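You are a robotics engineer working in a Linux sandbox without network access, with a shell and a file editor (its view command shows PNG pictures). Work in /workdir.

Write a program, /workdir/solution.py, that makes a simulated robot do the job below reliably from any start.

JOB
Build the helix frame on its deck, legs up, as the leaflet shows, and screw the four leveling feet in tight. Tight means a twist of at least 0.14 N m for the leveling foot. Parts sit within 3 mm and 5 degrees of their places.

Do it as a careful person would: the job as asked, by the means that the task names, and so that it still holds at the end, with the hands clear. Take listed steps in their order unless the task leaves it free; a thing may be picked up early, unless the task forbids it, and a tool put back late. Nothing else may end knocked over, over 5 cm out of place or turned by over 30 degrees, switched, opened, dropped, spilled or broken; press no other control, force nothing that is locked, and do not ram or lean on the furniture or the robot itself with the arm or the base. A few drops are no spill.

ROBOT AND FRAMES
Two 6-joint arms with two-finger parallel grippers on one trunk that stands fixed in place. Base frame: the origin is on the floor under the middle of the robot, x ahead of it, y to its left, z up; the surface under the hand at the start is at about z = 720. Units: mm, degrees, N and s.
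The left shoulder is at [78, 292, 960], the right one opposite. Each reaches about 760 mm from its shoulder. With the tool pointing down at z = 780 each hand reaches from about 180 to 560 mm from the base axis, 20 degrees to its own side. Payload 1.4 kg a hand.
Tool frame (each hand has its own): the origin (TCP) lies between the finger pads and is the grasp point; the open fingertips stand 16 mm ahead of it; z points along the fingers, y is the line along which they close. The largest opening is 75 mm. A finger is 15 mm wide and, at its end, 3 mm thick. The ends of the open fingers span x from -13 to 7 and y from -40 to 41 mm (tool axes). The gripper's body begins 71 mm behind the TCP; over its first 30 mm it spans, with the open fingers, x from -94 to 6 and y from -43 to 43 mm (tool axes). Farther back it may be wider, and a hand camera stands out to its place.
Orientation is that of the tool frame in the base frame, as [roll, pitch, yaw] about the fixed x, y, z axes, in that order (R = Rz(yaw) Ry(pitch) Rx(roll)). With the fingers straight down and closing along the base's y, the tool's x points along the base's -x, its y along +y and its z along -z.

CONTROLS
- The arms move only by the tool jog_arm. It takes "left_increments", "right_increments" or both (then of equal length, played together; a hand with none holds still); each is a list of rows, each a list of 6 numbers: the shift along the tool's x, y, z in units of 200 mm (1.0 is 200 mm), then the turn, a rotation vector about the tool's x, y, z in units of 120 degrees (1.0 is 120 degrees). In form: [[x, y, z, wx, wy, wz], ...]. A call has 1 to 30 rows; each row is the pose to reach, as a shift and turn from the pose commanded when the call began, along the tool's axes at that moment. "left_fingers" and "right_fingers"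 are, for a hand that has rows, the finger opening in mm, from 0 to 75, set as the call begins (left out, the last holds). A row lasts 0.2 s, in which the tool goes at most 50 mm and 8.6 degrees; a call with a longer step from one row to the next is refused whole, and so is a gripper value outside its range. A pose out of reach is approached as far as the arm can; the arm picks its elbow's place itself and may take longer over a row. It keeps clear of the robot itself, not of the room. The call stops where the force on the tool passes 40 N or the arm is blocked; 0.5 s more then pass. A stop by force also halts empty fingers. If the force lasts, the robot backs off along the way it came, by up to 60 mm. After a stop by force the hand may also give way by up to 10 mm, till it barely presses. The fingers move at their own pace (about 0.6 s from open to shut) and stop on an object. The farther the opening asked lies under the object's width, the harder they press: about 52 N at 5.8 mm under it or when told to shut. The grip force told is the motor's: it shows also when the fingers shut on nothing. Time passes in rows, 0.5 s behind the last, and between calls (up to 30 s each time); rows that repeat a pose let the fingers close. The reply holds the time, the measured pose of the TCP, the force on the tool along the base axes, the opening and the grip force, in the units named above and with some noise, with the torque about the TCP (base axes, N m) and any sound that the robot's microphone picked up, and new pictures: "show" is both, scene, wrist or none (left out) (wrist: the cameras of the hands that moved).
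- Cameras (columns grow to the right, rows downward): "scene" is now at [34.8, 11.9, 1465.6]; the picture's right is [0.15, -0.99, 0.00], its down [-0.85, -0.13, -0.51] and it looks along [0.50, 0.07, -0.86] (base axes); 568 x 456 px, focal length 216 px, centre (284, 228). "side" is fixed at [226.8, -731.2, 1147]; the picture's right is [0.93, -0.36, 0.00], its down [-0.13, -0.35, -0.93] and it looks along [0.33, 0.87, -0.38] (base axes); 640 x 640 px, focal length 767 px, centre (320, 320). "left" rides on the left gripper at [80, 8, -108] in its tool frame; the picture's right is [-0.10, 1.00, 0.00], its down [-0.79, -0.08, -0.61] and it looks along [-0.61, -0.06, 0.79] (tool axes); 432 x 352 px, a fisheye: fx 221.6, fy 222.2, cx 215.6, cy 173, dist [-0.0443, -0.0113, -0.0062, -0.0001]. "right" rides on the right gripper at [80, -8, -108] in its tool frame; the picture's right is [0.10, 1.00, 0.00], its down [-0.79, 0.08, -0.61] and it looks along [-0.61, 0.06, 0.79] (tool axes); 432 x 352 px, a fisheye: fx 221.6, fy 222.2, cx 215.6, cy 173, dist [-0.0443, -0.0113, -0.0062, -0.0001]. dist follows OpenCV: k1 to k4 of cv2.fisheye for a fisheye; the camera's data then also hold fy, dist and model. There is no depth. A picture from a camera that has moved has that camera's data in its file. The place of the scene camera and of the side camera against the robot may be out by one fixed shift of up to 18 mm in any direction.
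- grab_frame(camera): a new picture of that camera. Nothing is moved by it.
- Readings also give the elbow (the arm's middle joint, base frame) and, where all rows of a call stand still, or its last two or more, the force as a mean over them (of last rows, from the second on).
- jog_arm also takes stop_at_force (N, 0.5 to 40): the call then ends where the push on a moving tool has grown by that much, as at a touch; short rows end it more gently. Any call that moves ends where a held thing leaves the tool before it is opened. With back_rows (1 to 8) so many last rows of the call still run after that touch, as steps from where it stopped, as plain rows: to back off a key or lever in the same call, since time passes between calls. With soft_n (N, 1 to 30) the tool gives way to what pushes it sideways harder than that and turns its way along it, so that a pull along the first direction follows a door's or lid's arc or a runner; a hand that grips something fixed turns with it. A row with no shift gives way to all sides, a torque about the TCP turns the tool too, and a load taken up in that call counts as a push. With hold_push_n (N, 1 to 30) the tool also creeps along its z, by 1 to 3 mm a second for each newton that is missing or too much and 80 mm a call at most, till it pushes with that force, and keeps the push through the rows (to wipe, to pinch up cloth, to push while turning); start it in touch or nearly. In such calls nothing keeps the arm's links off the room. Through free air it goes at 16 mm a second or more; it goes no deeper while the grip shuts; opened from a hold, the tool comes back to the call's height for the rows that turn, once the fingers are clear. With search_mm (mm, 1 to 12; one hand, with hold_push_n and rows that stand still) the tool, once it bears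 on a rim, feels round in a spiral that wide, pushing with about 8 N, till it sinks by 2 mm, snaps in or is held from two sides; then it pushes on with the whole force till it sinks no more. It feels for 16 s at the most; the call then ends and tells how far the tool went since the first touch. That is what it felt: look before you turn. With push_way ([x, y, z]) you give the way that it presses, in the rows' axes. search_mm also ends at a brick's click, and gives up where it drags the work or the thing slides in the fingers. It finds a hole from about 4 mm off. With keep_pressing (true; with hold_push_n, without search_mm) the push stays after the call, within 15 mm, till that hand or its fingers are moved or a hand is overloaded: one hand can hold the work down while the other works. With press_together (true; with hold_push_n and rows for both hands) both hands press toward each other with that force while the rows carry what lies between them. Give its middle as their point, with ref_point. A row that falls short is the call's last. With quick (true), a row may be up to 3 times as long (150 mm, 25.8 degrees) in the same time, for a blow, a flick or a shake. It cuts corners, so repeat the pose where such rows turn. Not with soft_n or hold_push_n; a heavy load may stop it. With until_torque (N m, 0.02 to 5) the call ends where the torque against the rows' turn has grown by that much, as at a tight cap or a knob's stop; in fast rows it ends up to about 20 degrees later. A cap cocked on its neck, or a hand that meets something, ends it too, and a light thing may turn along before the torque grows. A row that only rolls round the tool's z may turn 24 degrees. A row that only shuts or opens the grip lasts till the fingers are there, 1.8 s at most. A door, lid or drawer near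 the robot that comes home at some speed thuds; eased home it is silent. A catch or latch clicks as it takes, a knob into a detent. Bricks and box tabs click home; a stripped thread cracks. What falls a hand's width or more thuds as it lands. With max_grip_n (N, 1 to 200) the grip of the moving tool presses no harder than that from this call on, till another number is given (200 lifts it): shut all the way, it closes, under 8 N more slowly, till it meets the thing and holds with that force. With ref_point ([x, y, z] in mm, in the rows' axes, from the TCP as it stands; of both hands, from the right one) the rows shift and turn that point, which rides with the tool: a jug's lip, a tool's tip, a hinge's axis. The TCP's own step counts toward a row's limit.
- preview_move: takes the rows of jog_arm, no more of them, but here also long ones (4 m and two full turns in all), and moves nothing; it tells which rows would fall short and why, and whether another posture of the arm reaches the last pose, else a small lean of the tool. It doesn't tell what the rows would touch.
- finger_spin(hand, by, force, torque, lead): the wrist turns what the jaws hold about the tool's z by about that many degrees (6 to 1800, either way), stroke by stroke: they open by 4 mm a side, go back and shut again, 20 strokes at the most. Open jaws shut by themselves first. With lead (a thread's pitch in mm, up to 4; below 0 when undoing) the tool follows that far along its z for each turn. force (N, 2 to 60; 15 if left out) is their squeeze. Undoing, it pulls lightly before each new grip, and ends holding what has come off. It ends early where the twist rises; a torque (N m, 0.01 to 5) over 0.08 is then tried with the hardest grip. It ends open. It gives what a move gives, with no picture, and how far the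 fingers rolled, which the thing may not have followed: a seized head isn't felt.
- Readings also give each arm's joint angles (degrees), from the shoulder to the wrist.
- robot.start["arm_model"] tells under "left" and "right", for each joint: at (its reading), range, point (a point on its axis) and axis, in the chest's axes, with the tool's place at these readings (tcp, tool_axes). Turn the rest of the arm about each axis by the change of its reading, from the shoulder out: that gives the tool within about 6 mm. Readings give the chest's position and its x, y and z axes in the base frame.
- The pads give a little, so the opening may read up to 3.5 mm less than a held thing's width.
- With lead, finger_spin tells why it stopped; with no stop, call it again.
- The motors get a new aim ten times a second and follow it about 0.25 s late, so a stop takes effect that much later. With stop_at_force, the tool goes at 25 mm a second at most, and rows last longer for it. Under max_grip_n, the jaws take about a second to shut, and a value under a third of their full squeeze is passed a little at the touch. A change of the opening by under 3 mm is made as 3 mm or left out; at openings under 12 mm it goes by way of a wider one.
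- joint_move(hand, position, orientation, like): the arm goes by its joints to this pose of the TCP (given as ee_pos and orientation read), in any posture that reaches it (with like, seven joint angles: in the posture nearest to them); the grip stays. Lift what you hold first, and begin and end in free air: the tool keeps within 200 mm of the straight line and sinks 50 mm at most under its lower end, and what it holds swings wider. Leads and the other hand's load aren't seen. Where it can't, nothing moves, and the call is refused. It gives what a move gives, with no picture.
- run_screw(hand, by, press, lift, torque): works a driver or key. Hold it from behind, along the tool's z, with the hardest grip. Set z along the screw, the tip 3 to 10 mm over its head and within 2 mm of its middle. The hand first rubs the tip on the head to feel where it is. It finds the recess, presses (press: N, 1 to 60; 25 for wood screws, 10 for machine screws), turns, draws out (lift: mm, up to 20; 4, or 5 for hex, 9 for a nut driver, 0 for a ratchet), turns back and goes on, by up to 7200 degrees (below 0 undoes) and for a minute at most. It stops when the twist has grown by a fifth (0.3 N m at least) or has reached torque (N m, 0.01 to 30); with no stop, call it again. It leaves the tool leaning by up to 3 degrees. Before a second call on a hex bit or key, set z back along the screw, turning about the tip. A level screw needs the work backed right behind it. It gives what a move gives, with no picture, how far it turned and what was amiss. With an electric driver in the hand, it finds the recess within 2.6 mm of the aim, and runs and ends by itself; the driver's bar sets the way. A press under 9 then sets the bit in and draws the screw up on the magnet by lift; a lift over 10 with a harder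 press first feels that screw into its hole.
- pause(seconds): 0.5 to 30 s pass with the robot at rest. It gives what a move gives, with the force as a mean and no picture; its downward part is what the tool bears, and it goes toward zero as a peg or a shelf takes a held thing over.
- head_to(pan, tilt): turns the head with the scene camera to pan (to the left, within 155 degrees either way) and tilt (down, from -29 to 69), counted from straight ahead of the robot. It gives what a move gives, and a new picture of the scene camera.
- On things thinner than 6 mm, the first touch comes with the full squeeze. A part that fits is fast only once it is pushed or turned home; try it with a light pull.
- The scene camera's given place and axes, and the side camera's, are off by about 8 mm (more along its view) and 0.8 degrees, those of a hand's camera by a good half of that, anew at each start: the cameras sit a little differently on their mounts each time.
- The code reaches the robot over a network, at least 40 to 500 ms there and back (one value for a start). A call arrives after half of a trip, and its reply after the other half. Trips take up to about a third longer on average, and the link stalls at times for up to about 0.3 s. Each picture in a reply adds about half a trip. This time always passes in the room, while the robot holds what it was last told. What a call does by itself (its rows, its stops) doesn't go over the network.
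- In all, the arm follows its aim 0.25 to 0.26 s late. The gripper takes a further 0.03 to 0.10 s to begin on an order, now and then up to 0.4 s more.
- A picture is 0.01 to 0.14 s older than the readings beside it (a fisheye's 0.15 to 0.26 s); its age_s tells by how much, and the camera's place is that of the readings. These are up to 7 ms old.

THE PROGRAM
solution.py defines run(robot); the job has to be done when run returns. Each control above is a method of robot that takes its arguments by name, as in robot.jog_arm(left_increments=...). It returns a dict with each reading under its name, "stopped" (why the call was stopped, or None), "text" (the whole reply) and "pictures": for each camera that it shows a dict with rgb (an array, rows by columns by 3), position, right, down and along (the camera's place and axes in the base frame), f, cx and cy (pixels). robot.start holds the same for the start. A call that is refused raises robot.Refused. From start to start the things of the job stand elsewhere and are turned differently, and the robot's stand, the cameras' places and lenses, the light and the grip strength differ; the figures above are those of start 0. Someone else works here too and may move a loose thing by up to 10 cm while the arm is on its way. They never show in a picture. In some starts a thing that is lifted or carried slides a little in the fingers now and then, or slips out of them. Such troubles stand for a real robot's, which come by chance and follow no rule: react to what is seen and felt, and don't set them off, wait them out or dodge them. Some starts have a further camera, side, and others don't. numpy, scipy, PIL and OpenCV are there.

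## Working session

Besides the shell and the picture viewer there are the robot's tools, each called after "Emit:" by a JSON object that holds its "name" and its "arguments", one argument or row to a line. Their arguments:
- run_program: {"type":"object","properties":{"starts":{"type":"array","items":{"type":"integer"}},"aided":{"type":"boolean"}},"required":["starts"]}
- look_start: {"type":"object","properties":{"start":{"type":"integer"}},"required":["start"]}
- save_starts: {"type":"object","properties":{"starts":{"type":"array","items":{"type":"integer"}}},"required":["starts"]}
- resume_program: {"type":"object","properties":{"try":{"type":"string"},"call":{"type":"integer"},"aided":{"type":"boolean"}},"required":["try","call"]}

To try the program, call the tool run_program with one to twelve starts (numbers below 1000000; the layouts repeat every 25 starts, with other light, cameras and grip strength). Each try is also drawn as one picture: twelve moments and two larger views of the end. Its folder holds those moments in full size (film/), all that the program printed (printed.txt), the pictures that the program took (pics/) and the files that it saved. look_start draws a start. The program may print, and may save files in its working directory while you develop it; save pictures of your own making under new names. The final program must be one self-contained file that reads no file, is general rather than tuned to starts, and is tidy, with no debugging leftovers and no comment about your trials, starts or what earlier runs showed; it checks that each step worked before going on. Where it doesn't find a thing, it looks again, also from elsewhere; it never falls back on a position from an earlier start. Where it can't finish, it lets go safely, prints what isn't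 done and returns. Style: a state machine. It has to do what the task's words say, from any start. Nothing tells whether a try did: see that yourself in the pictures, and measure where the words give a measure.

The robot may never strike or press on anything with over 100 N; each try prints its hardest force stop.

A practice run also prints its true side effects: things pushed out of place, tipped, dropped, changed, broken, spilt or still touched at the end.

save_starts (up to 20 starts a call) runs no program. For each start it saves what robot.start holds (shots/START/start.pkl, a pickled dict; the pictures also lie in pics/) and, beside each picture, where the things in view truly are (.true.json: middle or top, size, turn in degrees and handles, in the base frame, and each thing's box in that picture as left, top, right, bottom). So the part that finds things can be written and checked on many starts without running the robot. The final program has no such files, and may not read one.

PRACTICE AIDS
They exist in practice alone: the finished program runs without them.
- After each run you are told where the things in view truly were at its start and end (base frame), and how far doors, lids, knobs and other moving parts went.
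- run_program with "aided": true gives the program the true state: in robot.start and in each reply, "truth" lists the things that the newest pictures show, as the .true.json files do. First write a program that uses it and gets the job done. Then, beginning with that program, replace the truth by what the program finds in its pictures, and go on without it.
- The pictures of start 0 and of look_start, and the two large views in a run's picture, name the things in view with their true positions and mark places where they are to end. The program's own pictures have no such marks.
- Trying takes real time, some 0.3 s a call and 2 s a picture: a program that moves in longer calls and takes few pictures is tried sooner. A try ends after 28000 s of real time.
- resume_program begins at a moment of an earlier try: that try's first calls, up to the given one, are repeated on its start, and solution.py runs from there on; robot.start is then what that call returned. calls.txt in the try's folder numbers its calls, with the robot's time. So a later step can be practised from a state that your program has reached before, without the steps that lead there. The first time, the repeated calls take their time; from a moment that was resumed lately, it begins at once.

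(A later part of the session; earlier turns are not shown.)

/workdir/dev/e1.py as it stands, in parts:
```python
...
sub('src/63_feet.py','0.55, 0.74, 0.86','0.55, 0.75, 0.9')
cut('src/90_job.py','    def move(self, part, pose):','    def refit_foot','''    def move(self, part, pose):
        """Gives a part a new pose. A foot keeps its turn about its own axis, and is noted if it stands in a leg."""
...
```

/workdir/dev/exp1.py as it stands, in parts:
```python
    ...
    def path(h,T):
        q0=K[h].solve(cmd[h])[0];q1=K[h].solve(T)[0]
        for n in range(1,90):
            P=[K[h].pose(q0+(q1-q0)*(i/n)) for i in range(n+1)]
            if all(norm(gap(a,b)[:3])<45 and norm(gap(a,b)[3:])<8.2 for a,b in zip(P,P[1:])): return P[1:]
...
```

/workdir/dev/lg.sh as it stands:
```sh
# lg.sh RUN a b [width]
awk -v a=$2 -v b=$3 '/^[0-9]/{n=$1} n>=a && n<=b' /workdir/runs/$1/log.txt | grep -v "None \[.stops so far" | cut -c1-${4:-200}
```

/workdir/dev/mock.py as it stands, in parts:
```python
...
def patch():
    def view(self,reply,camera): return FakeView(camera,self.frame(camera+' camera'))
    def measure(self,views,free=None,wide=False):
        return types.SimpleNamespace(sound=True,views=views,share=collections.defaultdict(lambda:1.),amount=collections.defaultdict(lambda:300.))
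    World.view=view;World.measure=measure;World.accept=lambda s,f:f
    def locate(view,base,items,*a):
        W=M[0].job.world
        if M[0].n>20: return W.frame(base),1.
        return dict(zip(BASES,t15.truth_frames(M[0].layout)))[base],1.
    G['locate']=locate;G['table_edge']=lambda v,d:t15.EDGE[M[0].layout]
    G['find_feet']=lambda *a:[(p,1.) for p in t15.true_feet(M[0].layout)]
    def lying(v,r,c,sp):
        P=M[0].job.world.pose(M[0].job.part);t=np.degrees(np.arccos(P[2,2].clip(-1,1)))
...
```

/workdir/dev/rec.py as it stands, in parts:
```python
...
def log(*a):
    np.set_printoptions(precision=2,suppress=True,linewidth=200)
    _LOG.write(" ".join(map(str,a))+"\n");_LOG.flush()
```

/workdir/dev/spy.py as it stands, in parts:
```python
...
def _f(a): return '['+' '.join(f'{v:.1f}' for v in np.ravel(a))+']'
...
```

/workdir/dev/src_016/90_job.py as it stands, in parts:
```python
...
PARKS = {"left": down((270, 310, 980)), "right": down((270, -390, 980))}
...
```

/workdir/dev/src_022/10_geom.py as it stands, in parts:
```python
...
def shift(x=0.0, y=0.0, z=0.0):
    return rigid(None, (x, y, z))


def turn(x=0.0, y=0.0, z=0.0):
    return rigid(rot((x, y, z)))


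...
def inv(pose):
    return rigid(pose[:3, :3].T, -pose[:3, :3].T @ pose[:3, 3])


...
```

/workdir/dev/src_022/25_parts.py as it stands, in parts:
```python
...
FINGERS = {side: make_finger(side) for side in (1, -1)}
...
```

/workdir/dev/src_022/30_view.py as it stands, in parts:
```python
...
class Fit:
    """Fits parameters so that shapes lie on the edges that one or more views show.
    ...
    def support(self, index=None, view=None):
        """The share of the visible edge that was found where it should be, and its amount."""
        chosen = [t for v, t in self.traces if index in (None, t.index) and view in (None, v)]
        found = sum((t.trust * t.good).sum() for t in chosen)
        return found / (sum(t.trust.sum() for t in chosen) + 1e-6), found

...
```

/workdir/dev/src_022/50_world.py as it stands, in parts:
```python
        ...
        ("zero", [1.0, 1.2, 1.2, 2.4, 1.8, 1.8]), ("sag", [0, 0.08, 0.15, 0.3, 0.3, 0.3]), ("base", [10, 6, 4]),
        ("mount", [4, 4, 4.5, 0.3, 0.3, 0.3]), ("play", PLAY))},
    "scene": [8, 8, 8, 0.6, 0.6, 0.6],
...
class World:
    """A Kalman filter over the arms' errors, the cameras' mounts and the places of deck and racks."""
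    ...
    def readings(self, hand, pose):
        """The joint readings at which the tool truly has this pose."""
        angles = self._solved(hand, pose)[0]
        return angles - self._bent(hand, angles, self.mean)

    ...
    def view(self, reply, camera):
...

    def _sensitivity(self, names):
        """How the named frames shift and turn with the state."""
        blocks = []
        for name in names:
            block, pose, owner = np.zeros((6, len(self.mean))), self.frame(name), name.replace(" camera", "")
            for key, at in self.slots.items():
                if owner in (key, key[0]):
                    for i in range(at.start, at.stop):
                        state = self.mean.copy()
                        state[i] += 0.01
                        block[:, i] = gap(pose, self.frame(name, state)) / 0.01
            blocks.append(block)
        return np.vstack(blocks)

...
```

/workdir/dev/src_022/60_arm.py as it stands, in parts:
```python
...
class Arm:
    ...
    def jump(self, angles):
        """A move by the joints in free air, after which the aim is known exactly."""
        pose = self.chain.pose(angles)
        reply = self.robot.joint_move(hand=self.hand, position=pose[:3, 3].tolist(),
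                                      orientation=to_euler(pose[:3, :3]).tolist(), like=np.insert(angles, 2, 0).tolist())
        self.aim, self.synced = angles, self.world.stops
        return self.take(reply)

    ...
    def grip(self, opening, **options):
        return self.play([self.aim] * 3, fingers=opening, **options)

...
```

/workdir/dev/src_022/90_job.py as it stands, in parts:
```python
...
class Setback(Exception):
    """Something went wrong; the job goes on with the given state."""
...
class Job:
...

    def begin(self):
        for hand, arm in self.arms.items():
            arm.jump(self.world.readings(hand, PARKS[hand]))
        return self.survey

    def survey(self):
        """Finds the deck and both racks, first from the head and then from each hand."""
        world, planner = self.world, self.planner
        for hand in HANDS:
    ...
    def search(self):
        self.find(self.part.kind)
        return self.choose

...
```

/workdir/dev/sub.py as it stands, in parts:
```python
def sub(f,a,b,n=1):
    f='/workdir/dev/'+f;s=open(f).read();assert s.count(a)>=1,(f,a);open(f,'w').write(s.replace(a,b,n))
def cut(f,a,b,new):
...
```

```bash
cd /workdir/dev; cat > /tmp/e.py <<'EOF'
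import sys; sys.path.insert(0,'/workdir/dev')
from sub import *
W='src/50_world.py';J='src/90_job.py'
sub(W,'("mount", [4, 4, 4.5, 0.3, 0.3, 0.3])','("mount", [1.5, 1.5, 1.5, 0.3, 0.3, 0.3])')
sub(W,'''    def _sensitivity(self, names):''','''    def fit_mount(self, view):
        """Fits the place of a hand's camera to the fingers in its picture, and tells whether they were found."""
        hand = view.camera

        def layout(x):
            eye = inv(shift(*x) @ self.mounts[hand])
            return [[(finger, eye @ shift(y=side * self.openings[hand] / 2), 1.0) for side, finger in FINGERS.items()]]

        fit = Fit([view], layout, [5, 5, 5]).search(1.3, 44, 6)
        self.mean[self.slots[hand, "mount"]][:3] = fit.x
        return fit.support()[0] > 0.6

    def _sensitivity(self, names):''')
sub(J,'''    def begin(self):
        for hand, arm in self.arms.items():
            arm.jump(self.world.readings(hand, PARKS[hand]))
''','''    def begin(self):
        """Takes each hand to its park, and finds its fingers in its camera's picture."""
        for hand, arm in self.arms.items():
            arm.jump(self.world.readings(hand, PARKS[hand] @ turn(*3 * self.planner.whim)))
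            arm.grip(75, show=True)
            if not self.world.fit_mount(self.view(hand)):
                raise Setback(f"the {hand} camera doesn't show its fingers", self.begin)
''')
sub('mock.py','World.view=view;','World.fit_mount=lambda s,v:True;World.view=view;')
open('/workdir/dev/spy.py','a').write('''
_ofm=World.fit_mount
def _fit_mount(self,view):
    r=_ofm(self,view);log('  mount',view.camera,r,_f(self.mean[self.slots[view.camera,'mount']]));return r
World.fit_mount=_fit_mount
''')
EOF
python3 /tmp/e.py; grep -n "def nudge" -A6 src/10_geom.py; grep -n "def turn" -A3 src/10_geom.py; sh lg.sh 022_start151 204 213 200; echo; sh lg.sh 022_start151 266 300 200; echo;  sh lg.sh 022_start151 376 398 200
```

```text
86:def nudge(pose, six):
87-    """The pose shifted, and turned about its own origin, along the outer axes."""
88-    return rigid(rot(six[3:6]) @ pose[:3, :3], pose[:3, 3] + six[:3])
89-
90-
91-def between(start, goal, share):
92-    return nudge(start, gap(start, goal) * share)
61:def turn(x=0.0, y=0.0, z=0.0):
62-    return rigid(rot((x, y, z)))
63-
64-
205 look r +  ok 0.86/1165 inn [-0.9 0.5 -1.1 -0.3 0.0 0.1] | leg 0.73/131 d[0.3 0.6 0.0 0.1 0.2 -0.2] T est-true [1.3 -0.5 0.0] z779 tilt 0/0 vs [132]
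205   misfit [-0.0 0.7 0.0] F 
205 == choose t=571 cpu=47 tries=0.5 
205 PRINT leg 2 is in place
205 == choose t=571 cpu=47 tries=0 
205 == take t=571 cpu=47 tries=0.25 leg right seat 3 stop 3 passed False score 10.4 grasp 6 w24.0 [0.7 0.0 -0.7 -4.9 0.0 -19.9] axis [0.0 0.0 1.0]
207 look r   ok 0.95/307 inn [0.5 0.4 1.0 0.2 -0.2 -0.0] | leg 0.91/95 d[0.4 0.2 -0.0 -0.1 0.0 -0.2] T est-true [0.1 -1.6 -0.0] z776 tilt 0/0
208 look r   ok 0.87/285 inn [0.1 -0.1 0.4 0.1 -0.0 0.0] | leg 0.88/34 d[-0.0 -0.3 0.0 -0.1 0.0 0.1] T est-true [0.0 -1.9 0.0] z776 tilt 0/0
212 PRINT the fingers missed the leg
212 == choose t=600 cpu=48 tries=1.25 
212 == study t=600 cpu=48 tries=1.5 
213 look r  W ok 0.87/269 inn [0.0 0.8 0.6 0.2 -0.2 0.1]

266 look r  W ok 0.90/575 inn [0.3 -1.4 0.2 0.1 -0.1 -0.2]
267 look r  W ok 0.94/823 inn [0.6 0.9 0.2 -0.0 -0.1 0.2]
268 look r  W ok 0.84/1032 inn [-1.4 -0.6 -0.8 -0.0 -0.2 -0.3]
268   moved foot [0.5 -0.4 0.4 -2.5 1.0 -0.0] T est-true [0.2 -0.4 0.2] z733 tilt 180/178
268   examine foot True [521.8 -265.9 726.8]
268 == choose t=773 cpu=62 tries=1.0 
268 == take t=773 cpu=64 tries=1.25 foot right seat 0 stop 0 passed True score 2.2 grasp 617 w8.0 [0.5 -0.5 0.8 -5.5 5.5 -27.0] axis [-0.0 -0.0 -1.0]
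269 look r   ok 0.87/283 inn [-0.1 0.7 0.5 0.1 -0.0 0.1]
    fit_known 1 (1.0, 1.0, array([-0.,  0.,  0.])) 1.35 [-0.0 -0.0 -1.0 669.5 -402.8 732.5]
    fit_known 1 (2.5, 3.0, array([-0.,  0.,  0.])) 1.36 [-0.0 -0.0 -1.0 669.6 -402.8 732.2]
269   moved foot [-0.6 -1.3 -0.8 -0.1 0.1 0.0] T est-true [0.9 -1.4 -0.5] z739 tilt 180/177
270 look r   ok 0.79/246 inn [-0.0 -0.1 0.0 -0.3 -0.1 -0.0]
271   clasp True 5.9 err [0.2 -0.6 1.7 -0.5 0.1 -0.1]
272 == choose t=790 cpu=64 tries=1.25 
272 == carry_on t=790 cpu=65 tries=1.5 foot right seat 0 stop 0 passed True score 2.2
272 == hand_over t=790 cpu=65 tries=1.5 
272   meeting ('[0.6 0.8 -0.1 461.3 46.1 945.3]', np.int64(81), np.float64(30.0), '[0.1 -0.8 -0.6]')
275 look l   ok 0.86/734 inn [-1.5 0.9 0.4 -0.4 -0.3 0.2] | leg 0.66/9 d[-0.0 0.0 0.0 0.0 0.0 0.0] T est-true [0.2 0.2 0.1] z779 tilt 0/0
    fit_known 1 (1.0, 2.5, array([ 0., -0.,  0.])) 1.26 [0.0 1.0 0.1 468.0 74.2 943.7]
    fit_known 1 (4.0, 3.0, array([ 0., -0.,  0.])) 1.25 [0.0 1.0 0.1 467.8 74.0 943.8]
275   moved foot [-1.6 -0.4 0.0 -0.6 -0.0 0.5] T est-true [-0.2 0.5 4.2] z939 tilt 85/85
276 look l   ok 0.83/689 inn [-1.1 -0.8 -0.2 -0.2 -0.0 -0.0] | leg 0.87/10 d[-0.0 0.0 -0.0 0.0 0.0 -0.0] T est-true [0.2 0.2 0.1] z779 tilt 0/0
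    fit_known 1 (1.0, 2.5, array([ 0., -0.,  0.])) 1.20 [0.0 1.0 0.0 467.7 73.8 943.8]
    fit_known 1 (4.0, 3.0, array([ 0., -0.,  0.])) 1.18 [0.0 1.0 0.1 467.9 74.0 943.6]
276   moved foot [-0.3 -0.4 0.1 -2.5 -0.0 0.9] T est-true [-0.6 -0.2 4.5] z939 tilt 85/87
278   clasp True 27.4 err [0.8 1.6 -0.5 0.2 0.1 0.1]
281 == choose t=825 cpu=67 tries=1.5 
281 == carry_on t=825 cpu=67 tries=1.75 foot left seat 0 stop 0 passed False score 21.0
281 == bring t=825 cpu=67 tries=1.75 
283 look r  W ok 0.88/972 inn [1.0 0.2 0.4 0.2 -0.4 -0.1]
284 look l +  ok 0.89/721 inn [-0.0 -0.5 -3.1 0.3 -0.3 -0.0] | leg 0.88/175 d[0.0 -0.0 0.0 -0.0 0.2 -0.1] T est-true [0.0 0.2 0.1] z779 tilt 0/0
    fit_known 2 (1.0, 2.5, array([ 0.76,  0.65, -0.01])) 0.80 [0.0 -0.0 1.0 305.1 -176.7 885.8]
    fit_known 2 (4.0, 12.0, array([ 0.76,  0.65, -0.01])) 1.11 [0.0 -0.1 1.0 307.1 -179.7 884.2]
    fit_known 2 (4.0, 30.0, array([ 0.,  0., -0.])) 1.09 [-0.0 -0.1 1.0 306.2 -179.1 884.8]
284   moved foot [3.7 -5.2 -2.3 4.4 2.4 -0.0] T est-true [0.6 -0.8 -0.8] z879 tilt 4/4
284 PRINT the foot lies otherwise in the fingers than thought
284 == choose t=833 cpu=68 tries=2.75 
284 == carry_on t=833 cpu=68 tries=3.0 foot left seat 0 stop 0 passed False score 21.0
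284 == bring t=833 cpu=68 tries=3.0 
287 look r  W ok 0.86/965 inn [0.5 0.2 0.5 0.2 -0.3 -0.2]
288 look l +  ok 0.86/722 inn [0.4 -0.6 -2.4 0.3 -0.2 -0.1] | leg 0.88/179 d[-0.0 -0.1 0.0 0.0 0.0 -0.1] T est-true [-0.0 0.0 0.2] z779 tilt 0/0
    fit_known 2 (1.0, 2.5, array([ 0.76,  0.65, -0.02])) 1.07 [-0.1 0.1 1.0 303.7 -172.0 876.8]
    fit_known 2 (4.0, 12.0, array([ 0.76,  0.65, -0.02])) 1.09 [-0.1 0.1 1.0 303.5 -172.4 877.2]
    fit_known 2 (4.0, 30.0, array([ 0.,  0., -0.])) 1.11 [-0.2 0.1 1.0 303.0 -172.9 876.9]
288   moved foot [0.2 -0.2 0.5 -4.6 -3.9 0.0] T est-true [1.2 -1.1 -0.1] z871 tilt 6/5
288 PRINT the foot lies otherwise in the fingers than thought
288 == choose t=843 cpu=70 tries=4.0 
288 == carry_on t=843 cpu=70 tries=4.25 foot left seat 0 stop 0 passed False score 21.0
288 == bring t=843 cpu=70 tries=4.25 
291 look r  W ok 0.87/979 inn [0.3 0.2 0.3 0.2 -0.3 -0.1]
292 look l +  ok 0.87/735 inn [-1.9 -1.0 -1.7 0.2 -0.3 -0.2] | leg 0.90/179 d[0.0 0.1 -0.0 0.1 0.0 -0.1] T est-true [-0.0 0.2 0.1] z779 tilt 0/0
    fit_known 2 (1.0, 2.5, array([ 0.76,  0.65, -0.02])) 1.04 [0.0 -0.0 1.0 300.4 -172.7 890.2]
    fit_known 2 (4.0, 12.0, array([ 0.76,  0.65, -0.02])) 1.04 [0.0 -0.0 1.0 300.3 -172.5 890.3]
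    fit_known 2 (4.0, 30.0, array([ 0.,  0., -0.])) 1.02 [-0.1 -0.1 1.0 299.7 -172.7 890.1]
292   moved foot [-0.9 0.8 0.4 1.5 1.5 -0.0] T est-true [0.2 -0.4 -0.8] z885 tilt 3/1
292 == seat t=852 cpu=71 tries=4.25 
294 look l +  ok 0.85/727 inn [0.3 -0.3 -1.5 0.2 -0.2 -0.0] | leg 0.87/172 d[-0.1 -0.1 0.0 0.1 -0.0 -0.0] T est-true [-0.0 0.2 0.2] z779 tilt 0/0
    fit_known 2 (1.0, 2.5, array([ 0.76,  0.65, -0.02])) 1.01 [0.0 -0.0 1.0 302.7 -171.1 857.5]
294   moved foot [-0.1 0.1 -0.4 0.6 0.6 -0.0] T est-true [-0.4 -0.9 -0.5] z852 tilt 3/1
294   misfit [-0.8 0.1 16.8] F [-0.8 0.9 -0.4]
295   misfit [1.7 -4.2 7.4] F [-0.2 0.4 1.2]
297   misfit [0.3 -1.0 2.9] F [-0.2 1.8 0.4]
300 look l +  ok 0.83/632 inn [-0.8 -0.8 -1.9 0.2 -0.2 -0.2] | leg 0.61/45 d[-0.3 -0.7 -0.0 -0.1 0.1 0.1] T est-true [0.5 0.4 0.2] z779 tilt 2/0
    fit_known 2 (1.0, 2.5, array([ 0.77,  0.64, -0.01])) 0.91 [-0.0 0.0 1.0 303.4 -175.9 840.7]
    fit_known 2 (4.0, 12.0, array([ 0.77,  0.64, -0.01])) 0.88 [-0.0 0.1 1.0 304.0 -176.6 840.5]
300   moved foot [0.2 -0.2 -0.4 -0.8 -0.4 -0.0] T est-true [0.9 -0.9 -1.3] z836 tilt 5/2
300   misfit [0.7 -4.7 -0.1] F [-2.1 3.6 0.0]
300 == let_go t=871 cpu=72 tries=4.25 

377   clasp True 28.3 err [0.5 -0.2 0.2 -0.2 -0.1 0.0]
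380 == choose t=1078 cpu=80 tries=0.5 
380 == carry_on t=1078 cpu=80 tries=0.75 foot left seat 1 stop 1 passed False score 21.0
380 == bring t=1078 cpu=80 tries=0.75 
382 look r  W ok 0.73/233 inn [1.1 -1.4 -0.3 -0.4 -0.1 -0.2]
383 look l +  ok 0.84/778 inn [-0.3 1.5 -0.8 -0.1 -0.3 0.3] | leg 0.53/53 d[-0.2 -0.0 -0.0 -0.0 0.1 0.0] T est-true [-0.4 0.6 0.0] z779 tilt 0/0
    fit_known 2 (1.0, 2.5, array([-0.82,  0.57, -0.03])) 0.97 [-0.1 -0.0 1.0 320.6 5.5 887.2]
    fit_known 2 (4.0, 12.0, array([-0.82,  0.57, -0.03])) 1.08 [-0.2 -0.2 1.0 321.1 5.5 887.0]
    fit_known 2 (4.0, 30.0, array([-0.,  0., -0.])) 1.08 [-0.2 0.0 1.0 321.5 4.8 884.7]
383   moved foot [1.2 0.9 -1.2 9.2 -7.6 0.3] T est-true [1.1 0.2 -0.8] z882 tilt 11/13
383 PRINT the foot lies otherwise in the fingers than thought
383 == choose t=1089 cpu=81 tries=1.75 
383 == carry_on t=1089 cpu=81 tries=2.0 foot left seat 1 stop 1 passed False score 21.0
383 == bring t=1089 cpu=81 tries=2.0 
386 look r  W ok 0.79/288 inn [0.5 -1.3 -0.3 -0.3 -0.0 -0.2]
387 look l +  ok 0.86/800 inn [-2.1 -0.8 -1.1 -0.1 -0.2 -0.1] | leg 0.69/95 d[-0.0 -0.1 0.0 -0.1 0.1 0.0] T est-true [-0.6 0.5 0.1] z779 tilt 0/0
    fit_known 2 (1.0, 2.5, array([-0.82,  0.57,  0.01])) 0.99 [0.0 0.0 1.0 312.1 1.4 883.2]
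    fit_known 2 (4.0, 12.0, array([-0.82,  0.57,  0.01])) 0.98 [0.0 0.0 1.0 312.1 1.3 883.2]
    fit_known 2 (4.0, 30.0, array([-0.,  0.,  0.])) 0.98 [0.1 0.0 1.0 312.1 1.6 883.2]
387   moved foot [-0.6 -0.8 -0.4 -0.9 0.8 -0.0] T est-true [-0.2 -0.3 -1.8] z879 tilt 1/1
387 == seat t=1100 cpu=82 tries=2.0 
389 look l +  ok 0.87/807 inn [-0.1 0.6 -0.9 0.0 0.0 0.2] | leg 0.75/78 d[-0.0 0.1 0.0 -0.0 -0.0 0.0] T est-true [-0.6 0.6 0.1] z779 tilt 0/0
    fit_known 2 (1.0, 2.5, array([-0.83,  0.56,  0.02])) 1.03 [-0.0 -0.0 1.0 316.2 5.5 856.7]
389   moved foot [0.4 0.6 0.7 0.5 -0.3 0.0] T est-true [-0.1 0.0 -1.3] z852 tilt 0/1
389   misfit [0.2 0.6 15.9] F [1.4 -0.1 -0.6]
390   misfit [-1.6 0.4 1.2] F [-0.8 -0.5 0.1]
393 look l +  ok 0.88/798 inn [-0.2 0.6 -0.2 -0.1 -0.3 0.1] | leg 0.84/36 d[0.4 0.3 0.0 0.1 -0.1 0.1] T est-true [-0.1 -0.1 0.1] z779 tilt 1/0
    fit_known 2 (1.0, 2.5, array([-0.82,  0.57, -0.  ])) 0.93 [-0.0 0.0 1.0 316.1 5.5 839.4]
    fit_known 2 (4.0, 12.0, array([-0.82,  0.57, -0.  ])) 0.88 [-0.0 0.0 1.0 316.1 5.5 839.4]
393   moved foot [-0.1 -0.2 -0.5 -1.1 0.6 -0.0] T est-true [0.1 -1.2 -1.6] z835 tilt 1/2
393   misfit [-0.0 -0.4 -1.4] F [-1.4 0.4 1.6]
393 == let_go t=1111 cpu=82 tries=2.0 
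397 look l +  ok 0.81/882 inn [-0.1 0.4 -0.9 -0.0 -0.1 0.1]
    fit_known 2 (1.0, 1.0, array([0., 0., 0.])) 1.28 [-0.0 -0.0 1.0 317.0 5.2 840.3]
    fit_known 2 (2.5, 6.0, array([0., 0., 0.])) 1.31 [-0.0 -0.1 1.0 317.0 4.7 840.2]
    fit_known 2 (4.0, 30.0, array([0., 0., 0.])) 1.28 [-0.0 -0.1 1.0 317.1 5.2 840.1]
397   moved foot [0.0 0.0 -0.4 0.0 0.0 0.0] T est-true [0.2 0.8 -0.7] z835 tilt 0/0
397 == choose t=1117 cpu=83 tries=2.0 
397 == screw t=1117 cpu=83 tries=2.25 
  stroke left 0 [65.] [-160.]
```

```bash
cd /workdir/dev; sh lg.sh 022_start155 352 440 190 | grep -v "== choose\|== carry_on"; echo; sh lg.sh 022_start157 256 272 190
```

```text
352 look r   ok 0.92/406 inn [-0.2 0.5 0.4 -0.1 0.1 -0.2]
    fit_known 1 (1.0, 1.0, array([-0.,  0.,  0.])) 1.10 [-0.2 0.7 0.7 452.4 -202.6 741.6]
    fit_known 1 (2.5, 3.0, array([-0.,  0.,  0.])) 1.09 [-0.1 0.7 0.7 452.4 -202.7 741.2]
352   moved foot [0.3 -1.0 -0.1 0.2 0.3 -0.3] T est-true [3.4 -0.7 0.5] z737 tilt 48/47
353 look r   ok 0.74/279 inn [-0.3 0.1 -0.1 -0.0 -0.0 -0.0]
355   clasp True 28.3 err [-1.3 0.1 -0.6 -0.0 0.1 0.1]
356 == bring t=1047 cpu=70 tries=0.5 
359 look l  W ok 0.86/865 inn [0.5 -0.5 0.3 -0.3 0.5 0.2]
360 look r +  ok 0.90/657 inn [-1.1 -0.1 -1.9 -0.4 0.4 0.1] | leg 0.92/185 d[0.1 0.4 0.1 0.3 0.0 0.0] T est-true [-1.2 -0.8 0.0] z779 tilt 0/0
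    fit_known 2 (1.0, 2.5, array([-0.86,  0.51, -0.02])) 0.76 [-0.0 0.0 1.0 339.4 200.5 885.2]
    fit_known 2 (4.0, 12.0, array([-0.86,  0.51, -0.02])) 0.79 [0.0 0.0 1.0 337.7 198.5 887.2]
    fit_known 2 (4.0, 30.0, array([-0.,  0., -0.])) 0.88 [-0.2 0.1 1.0 340.8 198.1 886.4]
360   moved foot [1.4 -2.3 0.1 -6.7 -10.4 -0.0] T est-true [3.2 -2.5 0.6] z880 tilt 3/14
360 PRINT the foot lies otherwise in the fingers than thought
360 == bring t=1060 cpu=71 tries=1.75 
363 look l  W ok 0.87/921 inn [0.5 0.4 -0.2 -0.3 0.3 0.2]
364 look r +  ok 0.88/686 inn [0.4 1.7 -2.8 -0.3 0.3 0.3] | leg 0.86/175 d[-0.0 -0.1 0.1 0.1 -0.1 0.1] T est-true [-1.2 -0.7 0.1] z779 tilt 0/0
    fit_known 2 (1.0, 2.5, array([-0.69,  0.7 ,  0.2 ])) 1.11 [0.0 0.0 1.0 335.1 201.9 872.8]
    fit_known 2 (4.0, 12.0, array([-0.69,  0.7 ,  0.2 ])) 1.11 [-0.0 -0.0 1.0 334.3 201.0 873.5]
    fit_known 2 (4.0, 30.0, array([-0.,  0.,  0.])) 1.06 [-0.0 -0.0 1.0 334.2 201.3 873.8]
364   moved foot [0.7 0.9 0.1 -0.4 0.5 -0.0] T est-true [1.8 -2.9 -1.2] z868 tilt 15/2
364 == seat t=1075 cpu=73 tries=1.75 
366 look r +  ok 0.87/682 inn [-0.4 -0.4 -1.6 -0.2 0.4 -0.1] | leg 0.81/146 d[-0.0 0.3 0.0 -0.0 0.1 0.1] T est-true [-1.4 -0.8 0.2] z779 tilt 0/0
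    fit_known 2 (1.0, 2.5, array([-0.68,  0.7 ,  0.21])) 0.91 [0.0 0.0 1.0 338.5 200.3 853.4]
366   moved foot [-0.4 -0.3 -0.6 -0.5 0.6 -0.0] T est-true [1.4 -2.6 -1.6] z849 tilt 16/1
366   misfit [-3.1 -1.4 12.7] F [2.2 3.0 -0.6]
367   misfit [0.5 -2.8 5.3] F [-3.2 -4.7 -0.6]
369   misfit [5.2 -1.4 6.1] F [0.5 1.4 2.0]
371 look r +  ok 0.86/658 inn [0.1 -0.5 -1.8 -0.3 0.2 -0.0] | leg 0.80/137 d[-0.0 0.0 0.1 -0.0 0.1 0.2] T est-true [-1.5 -1.0 0.2] z779 tilt 0/0
    fit_known 2 (1.0, 2.5, array([-0.69,  0.69,  0.2 ])) 0.93 [-0.0 0.0 1.0 334.3 201.5 853.5]
371   moved foot [-0.3 -0.3 0.1 0.1 0.0 0.0] T est-true [1.5 -3.2 -1.5] z849 tilt 15/0
372   misfit [1.7 -1.6 5.9] F [0.8 1.3 -0.1]
374   misfit [3.2 0.4 6.6] F [0.0 1.3 0.3]
376   misfit [2.5 -1.6 7.0] F [-0.4 -0.6 1.2]
378 look r +  ok 0.85/650 inn [0.2 1.1 -1.9 -0.2 0.4 0.1] | leg 0.79/105 d[-0.3 0.0 0.0 0.0 0.1 0.2] T est-true [-1.5 -0.3 0.3] z779 tilt 0/0
    fit_known 2 (1.0, 2.5, array([-0.69,  0.69,  0.21])) 0.85 [-0.0 -0.0 1.0 331.8 200.1 851.4]
378   moved foot [-0.2 -0.2 -0.1 0.5 -0.4 0.0] T est-true [1.7 -2.5 -0.6] z846 tilt 15/1
379   misfit [-2.7 0.3 4.9] F [-1.3 -1.8 -1.2]
381   misfit [0.4 1.8 6.1] F [-1.1 -1.2 0.2]
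383   misfit [0.5 0.6 6.5] F [-2.5 -4.8 -1.0]
385 look r +  ok 0.87/645 inn [0.5 0.0 -2.1 -0.4 0.2 0.1] | leg 0.82/86 d[-0.1 -0.0 0.0 0.1 -0.0 -0.1] T est-true [-1.6 -0.4 0.3] z779 tilt 0/1
    fit_known 2 (1.0, 2.5, array([-0.69,  0.69,  0.2 ])) 0.84 [-0.0 -0.0 1.0 335.2 199.4 850.1]
385   moved foot [-0.3 -0.5 0.8 0.6 -0.4 0.0] T est-true [1.1 -3.0 -0.9] z845 tilt 15/1
386   misfit [-1.6 -1.1 5.8] F [-0.8 -0.5 -0.6]
388 look r +  ok 0.88/633 inn [-0.0 -0.4 -0.2 -0.1 0.0 -0.0] | leg 0.75/62 d[0.0 0.0 0.0 0.1 -0.1 -0.0] T est-true [-0.6 -0.4 0.3] z779 tilt 0/1
    fit_known 2 (1.0, 2.5, array([-0.69,  0.69,  0.21])) 0.90 [0.0 -0.0 1.0 337.6 200.1 846.3]
    fit_known 2 (4.0, 12.0, array([-0.69,  0.69,  0.21])) 0.90 [0.0 -0.0 1.0 339.0 201.2 845.8]
388   moved foot [-0.5 -0.4 -0.2 -0.6 1.2 0.0] T est-true [0.7 -3.4 -1.7] z842 tilt 15/0
390   misfit [-3.9 -1.3 16.4] F [0.0 -0.5 -1.5]
391 PRINT the foot didn't go home
391 == bring t=1150 cpu=76 tries=3.0 
394 look l  W ok 0.87/934 inn [-0.4 0.2 0.0 -0.2 0.2 -0.0]
395 look r +  ok 0.91/834 inn [0.6 -0.5 -2.8 -0.1 0.3 -0.0] | leg 0.93/189 d[0.2 0.1 0.0 0.1 0.0 -0.1] T est-true [-0.8 -0.2 0.3] z779 tilt 0/1
    fit_known 2 (1.0, 2.5, array([-0.49,  0.85,  0.19])) 0.98 [-0.0 0.0 1.0 337.9 200.5 874.8]
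    fit_known 2 (4.0, 12.0, array([-0.49,  0.85,  0.19])) 0.98 [0.0 -0.0 1.0 337.9 200.5 874.0]
    fit_known 2 (4.0, 30.0, array([-0.,  0.,  0.])) 1.07 [0.1 -0.1 1.0 334.9 202.3 875.0]
395   moved foot [0.8 0.3 0.5 0.3 -0.7 0.0] T est-true [1.0 -3.1 -0.2] z869 tilt 14/1
395 == seat t=1159 cpu=77 tries=3.0 
398 look r +  ok 0.89/788 inn [-0.3 0.4 -1.4 -0.1 0.3 -0.1] | leg 0.83/114 d[-0.0 0.0 0.0 -0.0 0.0 -0.0] T est-true [-0.8 -0.3 0.3] z779 tilt 0/1
    fit_known 2 (1.0, 2.5, array([-0.49,  0.85,  0.19])) 0.88 [0.0 0.0 1.0 336.3 200.6 852.6]
398   moved foot [0.2 0.0 -0.1 -0.7 0.7 -0.0] T est-true [1.3 -3.2 -0.4] z847 tilt 14/1
398   misfit [-2.5 0.5 11.9] F [3.3 4.7 0.6]
399   misfit [3.8 -4.5 6.9] F [1.5 4.2 0.3]
401   misfit [2.9 -1.8 7.0] F [-0.2 -0.5 1.6]
403 look r +  ok 0.89/749 inn [0.9 0.5 -2.0 -0.3 0.2 0.1] | leg 0.84/83 d[-0.0 0.0 -0.0 0.0 -0.0 -0.1] T est-true [-0.8 -0.3 0.3] z779 tilt 0/1
    fit_known 2 (1.0, 2.5, array([-0.49,  0.85,  0.2 ])) 0.90 [-0.0 0.0 1.0 335.1 199.6 848.5]
403   moved foot [-0.5 -0.1 -0.6 0.0 0.1 -0.0] T est-true [0.2 -3.8 -1.5] z844 tilt 15/0
404   misfit [0.1 0.1 6.2] F [-2.9 -1.6 -1.0]
406   misfit [2.5 -2.5 6.4] F [-0.4 -0.2 0.8]
408   misfit [0.8 0.1 6.8] F [-0.9 -3.3 0.5]
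410 look r +  ok 0.89/761 inn [0.7 0.9 -2.2 -0.3 0.2 0.0] | leg 0.83/110 d[0.0 0.1 -0.0 -0.0 0.0 -0.0] T est-true [-0.9 -0.3 0.3] z779 tilt 0/1
    fit_known 2 (1.0, 2.5, array([-0.49,  0.85,  0.2 ])) 0.94 [0.0 0.0 1.0 334.3 198.5 849.6]
410   moved foot [0.6 0.3 -0.5 -1.0 1.5 -0.0] T est-true [1.1 -3.7 -2.4] z846 tilt 15/2
411   misfit [-2.3 1.5 5.4] F [-0.7 -2.6 0.3]
413   misfit [-0.3 -2.1 6.5] F [-0.3 -3.6 -0.9]
415   misfit [-0.9 -1.9 5.9] F [-0.6 -2.7 -0.1]
417 look r +  ok 0.88/763 inn [0.6 0.6 -2.3 -0.3 0.2 0.1] | leg 0.84/122 d[0.1 -0.1 0.1 0.0 0.0 0.2] T est-true [-0.9 -0.2 0.3] z779 tilt 0/1
    fit_known 2 (1.0, 2.5, array([-0.49,  0.85,  0.2 ])) 0.99 [-0.1 -0.0 1.0 332.4 200.0 852.6]
417   moved foot [0.2 -0.1 0.9 1.8 -3.0 0.0] T est-true [1.5 -2.8 -1.4] z848 tilt 15/4
418   misfit [-0.2 0.1 6.2] F [-0.4 0.0 0.8]
420 look r +  ok 0.89/741 inn [-0.1 -0.8 -0.8 -0.2 0.0 -0.1] | leg 0.84/69 d[0.1 -0.2 0.0 -0.0 0.0 -0.0] T est-true [-1.7 -0.2 0.3] z779 tilt 0/1
    fit_known 2 (1.0, 2.5, array([-0.49,  0.85,  0.22])) 0.88 [0.0 -0.0 1.0 337.2 201.2 846.3]
    fit_known 2 (4.0, 12.0, array([-0.49,  0.85,  0.22])) 0.89 [-0.0 0.0 1.0 337.3 201.2 846.2]
420   moved foot [-0.1 0.0 -0.0 -0.4 0.9 0.0] T est-true [1.3 -2.7 -1.7] z842 tilt 16/1
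422   misfit [-0.1 -1.7 19.7] F [-1.3 -2.5 -0.8]
423 PRINT the foot didn't go home
423 == bring t=1237 cpu=81 tries=4.25 
426 look l  W ok 0.82/866 inn [-0.6 -0.5 -0.3 -0.3 0.3 -0.1]
427 look r +  ok 0.87/913 inn [0.2 -0.1 -1.7 -0.2 0.2 -0.1] | leg 0.82/163 d[-0.1 0.1 0.0 0.0 -0.0 -0.1] T est-true [-0.8 -0.2 0.3] z779 tilt 0/1
    fit_known 2 (1.0, 2.5, array([-0.26,  0.94,  0.22])) 0.87 [-0.0 -0.0 1.0 337.6 204.1 891.4]
    fit_known 2 (4.0, 12.0, array([-0.26,  0.94,  0.22])) 0.90 [-0.0 -0.0 1.0 337.8 203.9 891.5]
    fit_known 2 (4.0, 30.0, array([-0.,  0.,  0.])) 1.04 [0.1 -0.3 1.0 337.5 207.1 892.5]
427   moved foot [-0.8 3.0 0.8 15.2 7.7 0.2] T est-true [-1.2 0.7 -0.2] z887 tilt 16/18
427 PRINT the foot lies otherwise in the fingers than thought
427 == bring t=1247 cpu=83 tries=5.5 
430 look l  W ok 0.86/862 inn [-0.8 0.2 -0.0 -0.2 0.4 -0.1]
431 look r +  ok 0.81/496 inn [-0.2 0.8 -1.9 -0.3 0.2 0.2] | leg 0.79/161 d[0.0 -0.2 -0.0 -0.1 0.1 0.0] T est-true [-0.6 -0.2 0.3] z779 tilt 0/1
    fit_known 2 (1.0, 2.5, array([-0.96,  0.26, -0.09])) 0.85 [-0.0 -0.0 1.0 333.6 201.2 873.9]
    fit_known 2 (4.0, 12.0, array([-0.96,  0.26, -0.09])) 0.94 [0.0 -0.1 1.0 333.9 202.1 872.8]
    fit_known 2 (4.0, 30.0, array([-0.,  0., -0.])) 0.92 [-0.1 0.0 1.0 335.4 200.5 873.7]
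431   moved foot [0.1 0.1 -0.4 3.1 -0.8 0.0] T est-true [-1.6 -1.1 -0.1] z868 tilt 3/2
431 == seat t=1259 cpu=85 tries=5.5 
434 look r +  ok 0.80/500 inn [-0.4 -0.6 -0.8 -0.3 0.2 -0.2] | leg 0.80/160 d[-0.0 0.2 -0.1 -0.1 0.0 0.1] T est-true [-0.6 -0.2 0.2] z779 tilt 0/1
    fit_known 2 (1.0, 2.5, array([-0.96,  0.25, -0.1 ])) 1.01 [-0.0 0.0 1.0 337.0 201.3 858.4]
434   moved foot [-0.3 -0.8 -0.1 -1.7 0.5 -0.0] T est-true [-1.9 -1.4 -0.6] z853 tilt 3/2
434   misfit [-1.9 -0.5 17.7] F [1.8 3.0 0.4]
435   misfit [9.1 -2.6 6.3] F [-1.0 -1.7 1.6]
437   misfit [0.3 -1.1 6.9] F [-1.7 -3.3 1.2]
439 look r +  ok 0.78/480 inn [0.6 1.2 -1.0 -0.4 0.1 0.1] | leg 0.83/154 d[-0.1 -0.2 0.0 -0.0 -0.0 0.1] T est-true [-1.4 -0.3 0.2] z779 tilt 0/0
    fit_known 2 (1.0, 2.5, array([-0.96,  0.26, -0.09])) 0.95 [-0.0 -0.0 1.0 335.4 201.3 853.4]
439   moved foot [0.3 1.2 -0.5 0.1 -0.2 -0.0] T est-true [-1.8 0.1 -1.6] z849 tilt 4/1
440   misfit [-1.1 -1.1 6.1] F [-1.4 -2.4 1.5]

256 look r  W ok 0.89/462 inn [0.4 0.5 0.9 0.0 -0.2 -0.0]
257 look r  W ok 0.99/505 inn [0.3 0.0 0.6 0.0 -0.1 -0.2]
257   moved foot [-0.2 -0.1 0.1 -1.6 1.0 -0.0] T est-true [-1.1 -0.9 -0.1] z739 tilt 0/2
257   examine foot True [498.1 -325.5 744.8]
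257 == choose t=767 cpu=61 tries=0.25 
257 == study t=767 cpu=61 tries=0.5 
258 look r  W ok 0.93/557 inn [-0.3 0.5 0.3 0.2 0.1 0.1]
259 look r  W ok 0.94/587 inn [-0.3 0.5 0.3 0.1 0.0 0.1]
260 look r  W ok 0.89/432 inn [0.2 -0.1 0.5 0.1 -0.1 -0.2]
260   examine foot False [436.9 -352.9 744.8]
260 PRINT the foot is not where it was
260 == choose t=777 cpu=63 tries=1.5 
260 == study t=777 cpu=63 tries=1.75 
261 look r  W ok 0.88/346 inn [1.1 -0.4 1.8 0.1 -0.3 -0.2]
262 look r  W ok 0.93/520 inn [-1.3 -1.0 1.6 0.1 0.1 0.1]
263 look r  W ok 0.92/694 inn [1.1 -0.7 -0.3 0.2 0.0 -0.1]
263   moved foot [0.2 -0.9 0.0 -0.7 -0.7 -0.0] T est-true [-1.1 -0.5 -0.2] z739 tilt 0/1
263   examine foot True [557.7 -265.3 744.8]
263 == choose t=792 cpu=64 tries=1.75 
263 == study t=792 cpu=64 tries=2.0 
264 look r  W ok 0.94/894 inn [1.0 -0.0 -0.4 0.1 0.1 -0.1]
265 look r  W ok 0.88/877 inn [0.1 0.4 0.0 0.1 -0.0 0.1]
266 look r  W ok 0.95/550 inn [-1.7 -1.1 0.2 0.0 0.0 0.2]
266   moved foot [0.4 0.2 0.3 1.7 -0.3 -0.6] T est-true [-1.4 1.3 1.0] z737 tilt 47/43
266   examine foot True [370.5 -270.9 742.1]
266 == choose t=804 cpu=66 tries=2.0 
266 == search t=804 cpu=66 tries=2.25 
267 look r  W ok 0.95/795 inn [-0.1 0.1 0.2 0.2 0.2 0.1]
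268 look r  W ok 0.93/1018 inn [0.5 0.1 -0.0 0.0 0.3 0.1]
269 look r  W ok 0.97/587 inn [0.5 0.2 1.6 0.0 0.1 -0.1]
270 look r  W ok 0.86/786 inn [-0.6 -0.0 0.2 0.1 0.2 0.1]
271 look r  W ok 0.95/610 inn [0.8 -0.5 0.4 -0.0 -0.1 -0.1]
    find_feet 5 [436.9 -353.1 742.7] 190 1.23[366.7 -339.0 732.8] 0.61[557.6 -265.7 732.9] 0.49[286.8 -169.1 844.3] 0.46[369.0 -399.0 748.4] 0.46[437.8 -398.3 748.4] 0.43[507.7 -397.3 748.6]
272 look r  W ok 0.92/706 inn [-0.3 0.2 0.1 0.1 0.1 0.2]
```

```bash
cd /workdir/runs; for r in 019_* 020_* 022_*; do echo -n "$r: "; grep -E "clasp True (2[5-9]|3)" $r/log.txt | awk '$4>25.5{printf "%s:%s ", $1, $4}'; echo; done; grep -n "clasp" 020_start148/log.txt | tail -5
```

```text
019_start101: 255:28.1 375:28.1 453:28.3 561:28.1 647:28.3 
019_start104: 241:28.3 332:28.1 410:28.3 504:28.1 
019_start105: 240:28.3 319:28.7 422:28.7 523:28.3 
019_start108: 238:28.2 325:28.4 407:28.4 474:28.4 
019_start109: 
019_start110: 232:28.3 352:28.2 445:28.2 520:28.4 
019_start113: 238:28.5 338:28.2 469:28.0 550:28.2 
019_start115: 249:28.4 355:28.3 430:28.8 550:28.3 
019_start117: 246:28.3 335:28.4 424:28.1 501:28.3 
019_start120: 296:28.1 423:28.1 524:28.1 600:28.1 
019_start122: 257:28.3 379:28.3 459:28.3 531:28.3 
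019_start124: 251:28.1 333:28.1 414:28.1 485:28.5 
020_start104: 252:28.1 415:28.1 491:28.1 565:28.3 
020_start109: 226:28.4 354:28.3 430:28.2 512:28.1 
020_start127: 222:28.3 295:28.3 402:28.3 478:28.3 
020_start128: 256:28.4 340:28.4 459:28.4 535:28.4 
020_start131: 225:28.3 299:28.1 384:28.2 456:28.2 
020_start132: 252:28.1 329:29.2 451:28.2 527:27.5 545:28.6 
020_start136: 256:28.1 332:28.3 422:28.1 498:28.1 
020_start139: 271:28.5 379:28.5 487:28.5 564:28.5 
020_start141: 227:28.3 306:28.3 385:28.3 470:28.3 
020_start144: 255:28.3 348:28.6 432:28.3 511:28.0 
020_start146: 62:38.9 279:28.3 390:28.3 462:28.3 537:28.3 
020_start148: 249:28.8 310:28.5 380:28.8 473:28.2 
022_start150: 245:28.2 327:27.9 403:28.2 486:28.2 
022_start151: 278:27.4 377:28.3 460:28.3 605:28.3 
022_start152: 225:28.4 301:28.2 411:28.2 486:28.2 
022_start153: 257:28.4 330:28.4 449:28.1 527:28.1 
022_start154: 
022_start155: 271:28.6 355:28.3 515:28.3 626:28.3 
022_start157: 286:28.3 366:28.3 439:28.3 518:28.3 
022_start158: 247:28.1 335:28.1 413:28.1 487:28.1 
022_start159: 240:28.3 376:28.3 461:28.3 533:28.3 
022_start160: 247:28.3 331:28.6 419:28.2 493:27.4 504:28.2 
022_start165: 254:28.1 351:28.4 464:28.4 545:28.4 
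022_start173: 243:28.5 321:28.2 410:28.2 493:28.2 
275:242   clasp True 5.3 err [0.1 -0.2 0.1 0.2 -0.1 -0.1]
288:249   clasp True 28.8 err [-0.8 -0.6 1.7 -0.1 -0.1 -0.1]
368:310   clasp True 28.5 err [1.7 -0.7 0.6 0.0 -0.2 -0.2]
445:380   clasp True 28.8 err [0.6 -0.8 0.9 -0.0 -0.2 0.0]
539:473   clasp True 28.2 err [0.1 -0.6 0.3 -0.2 -0.2 0.0]
```

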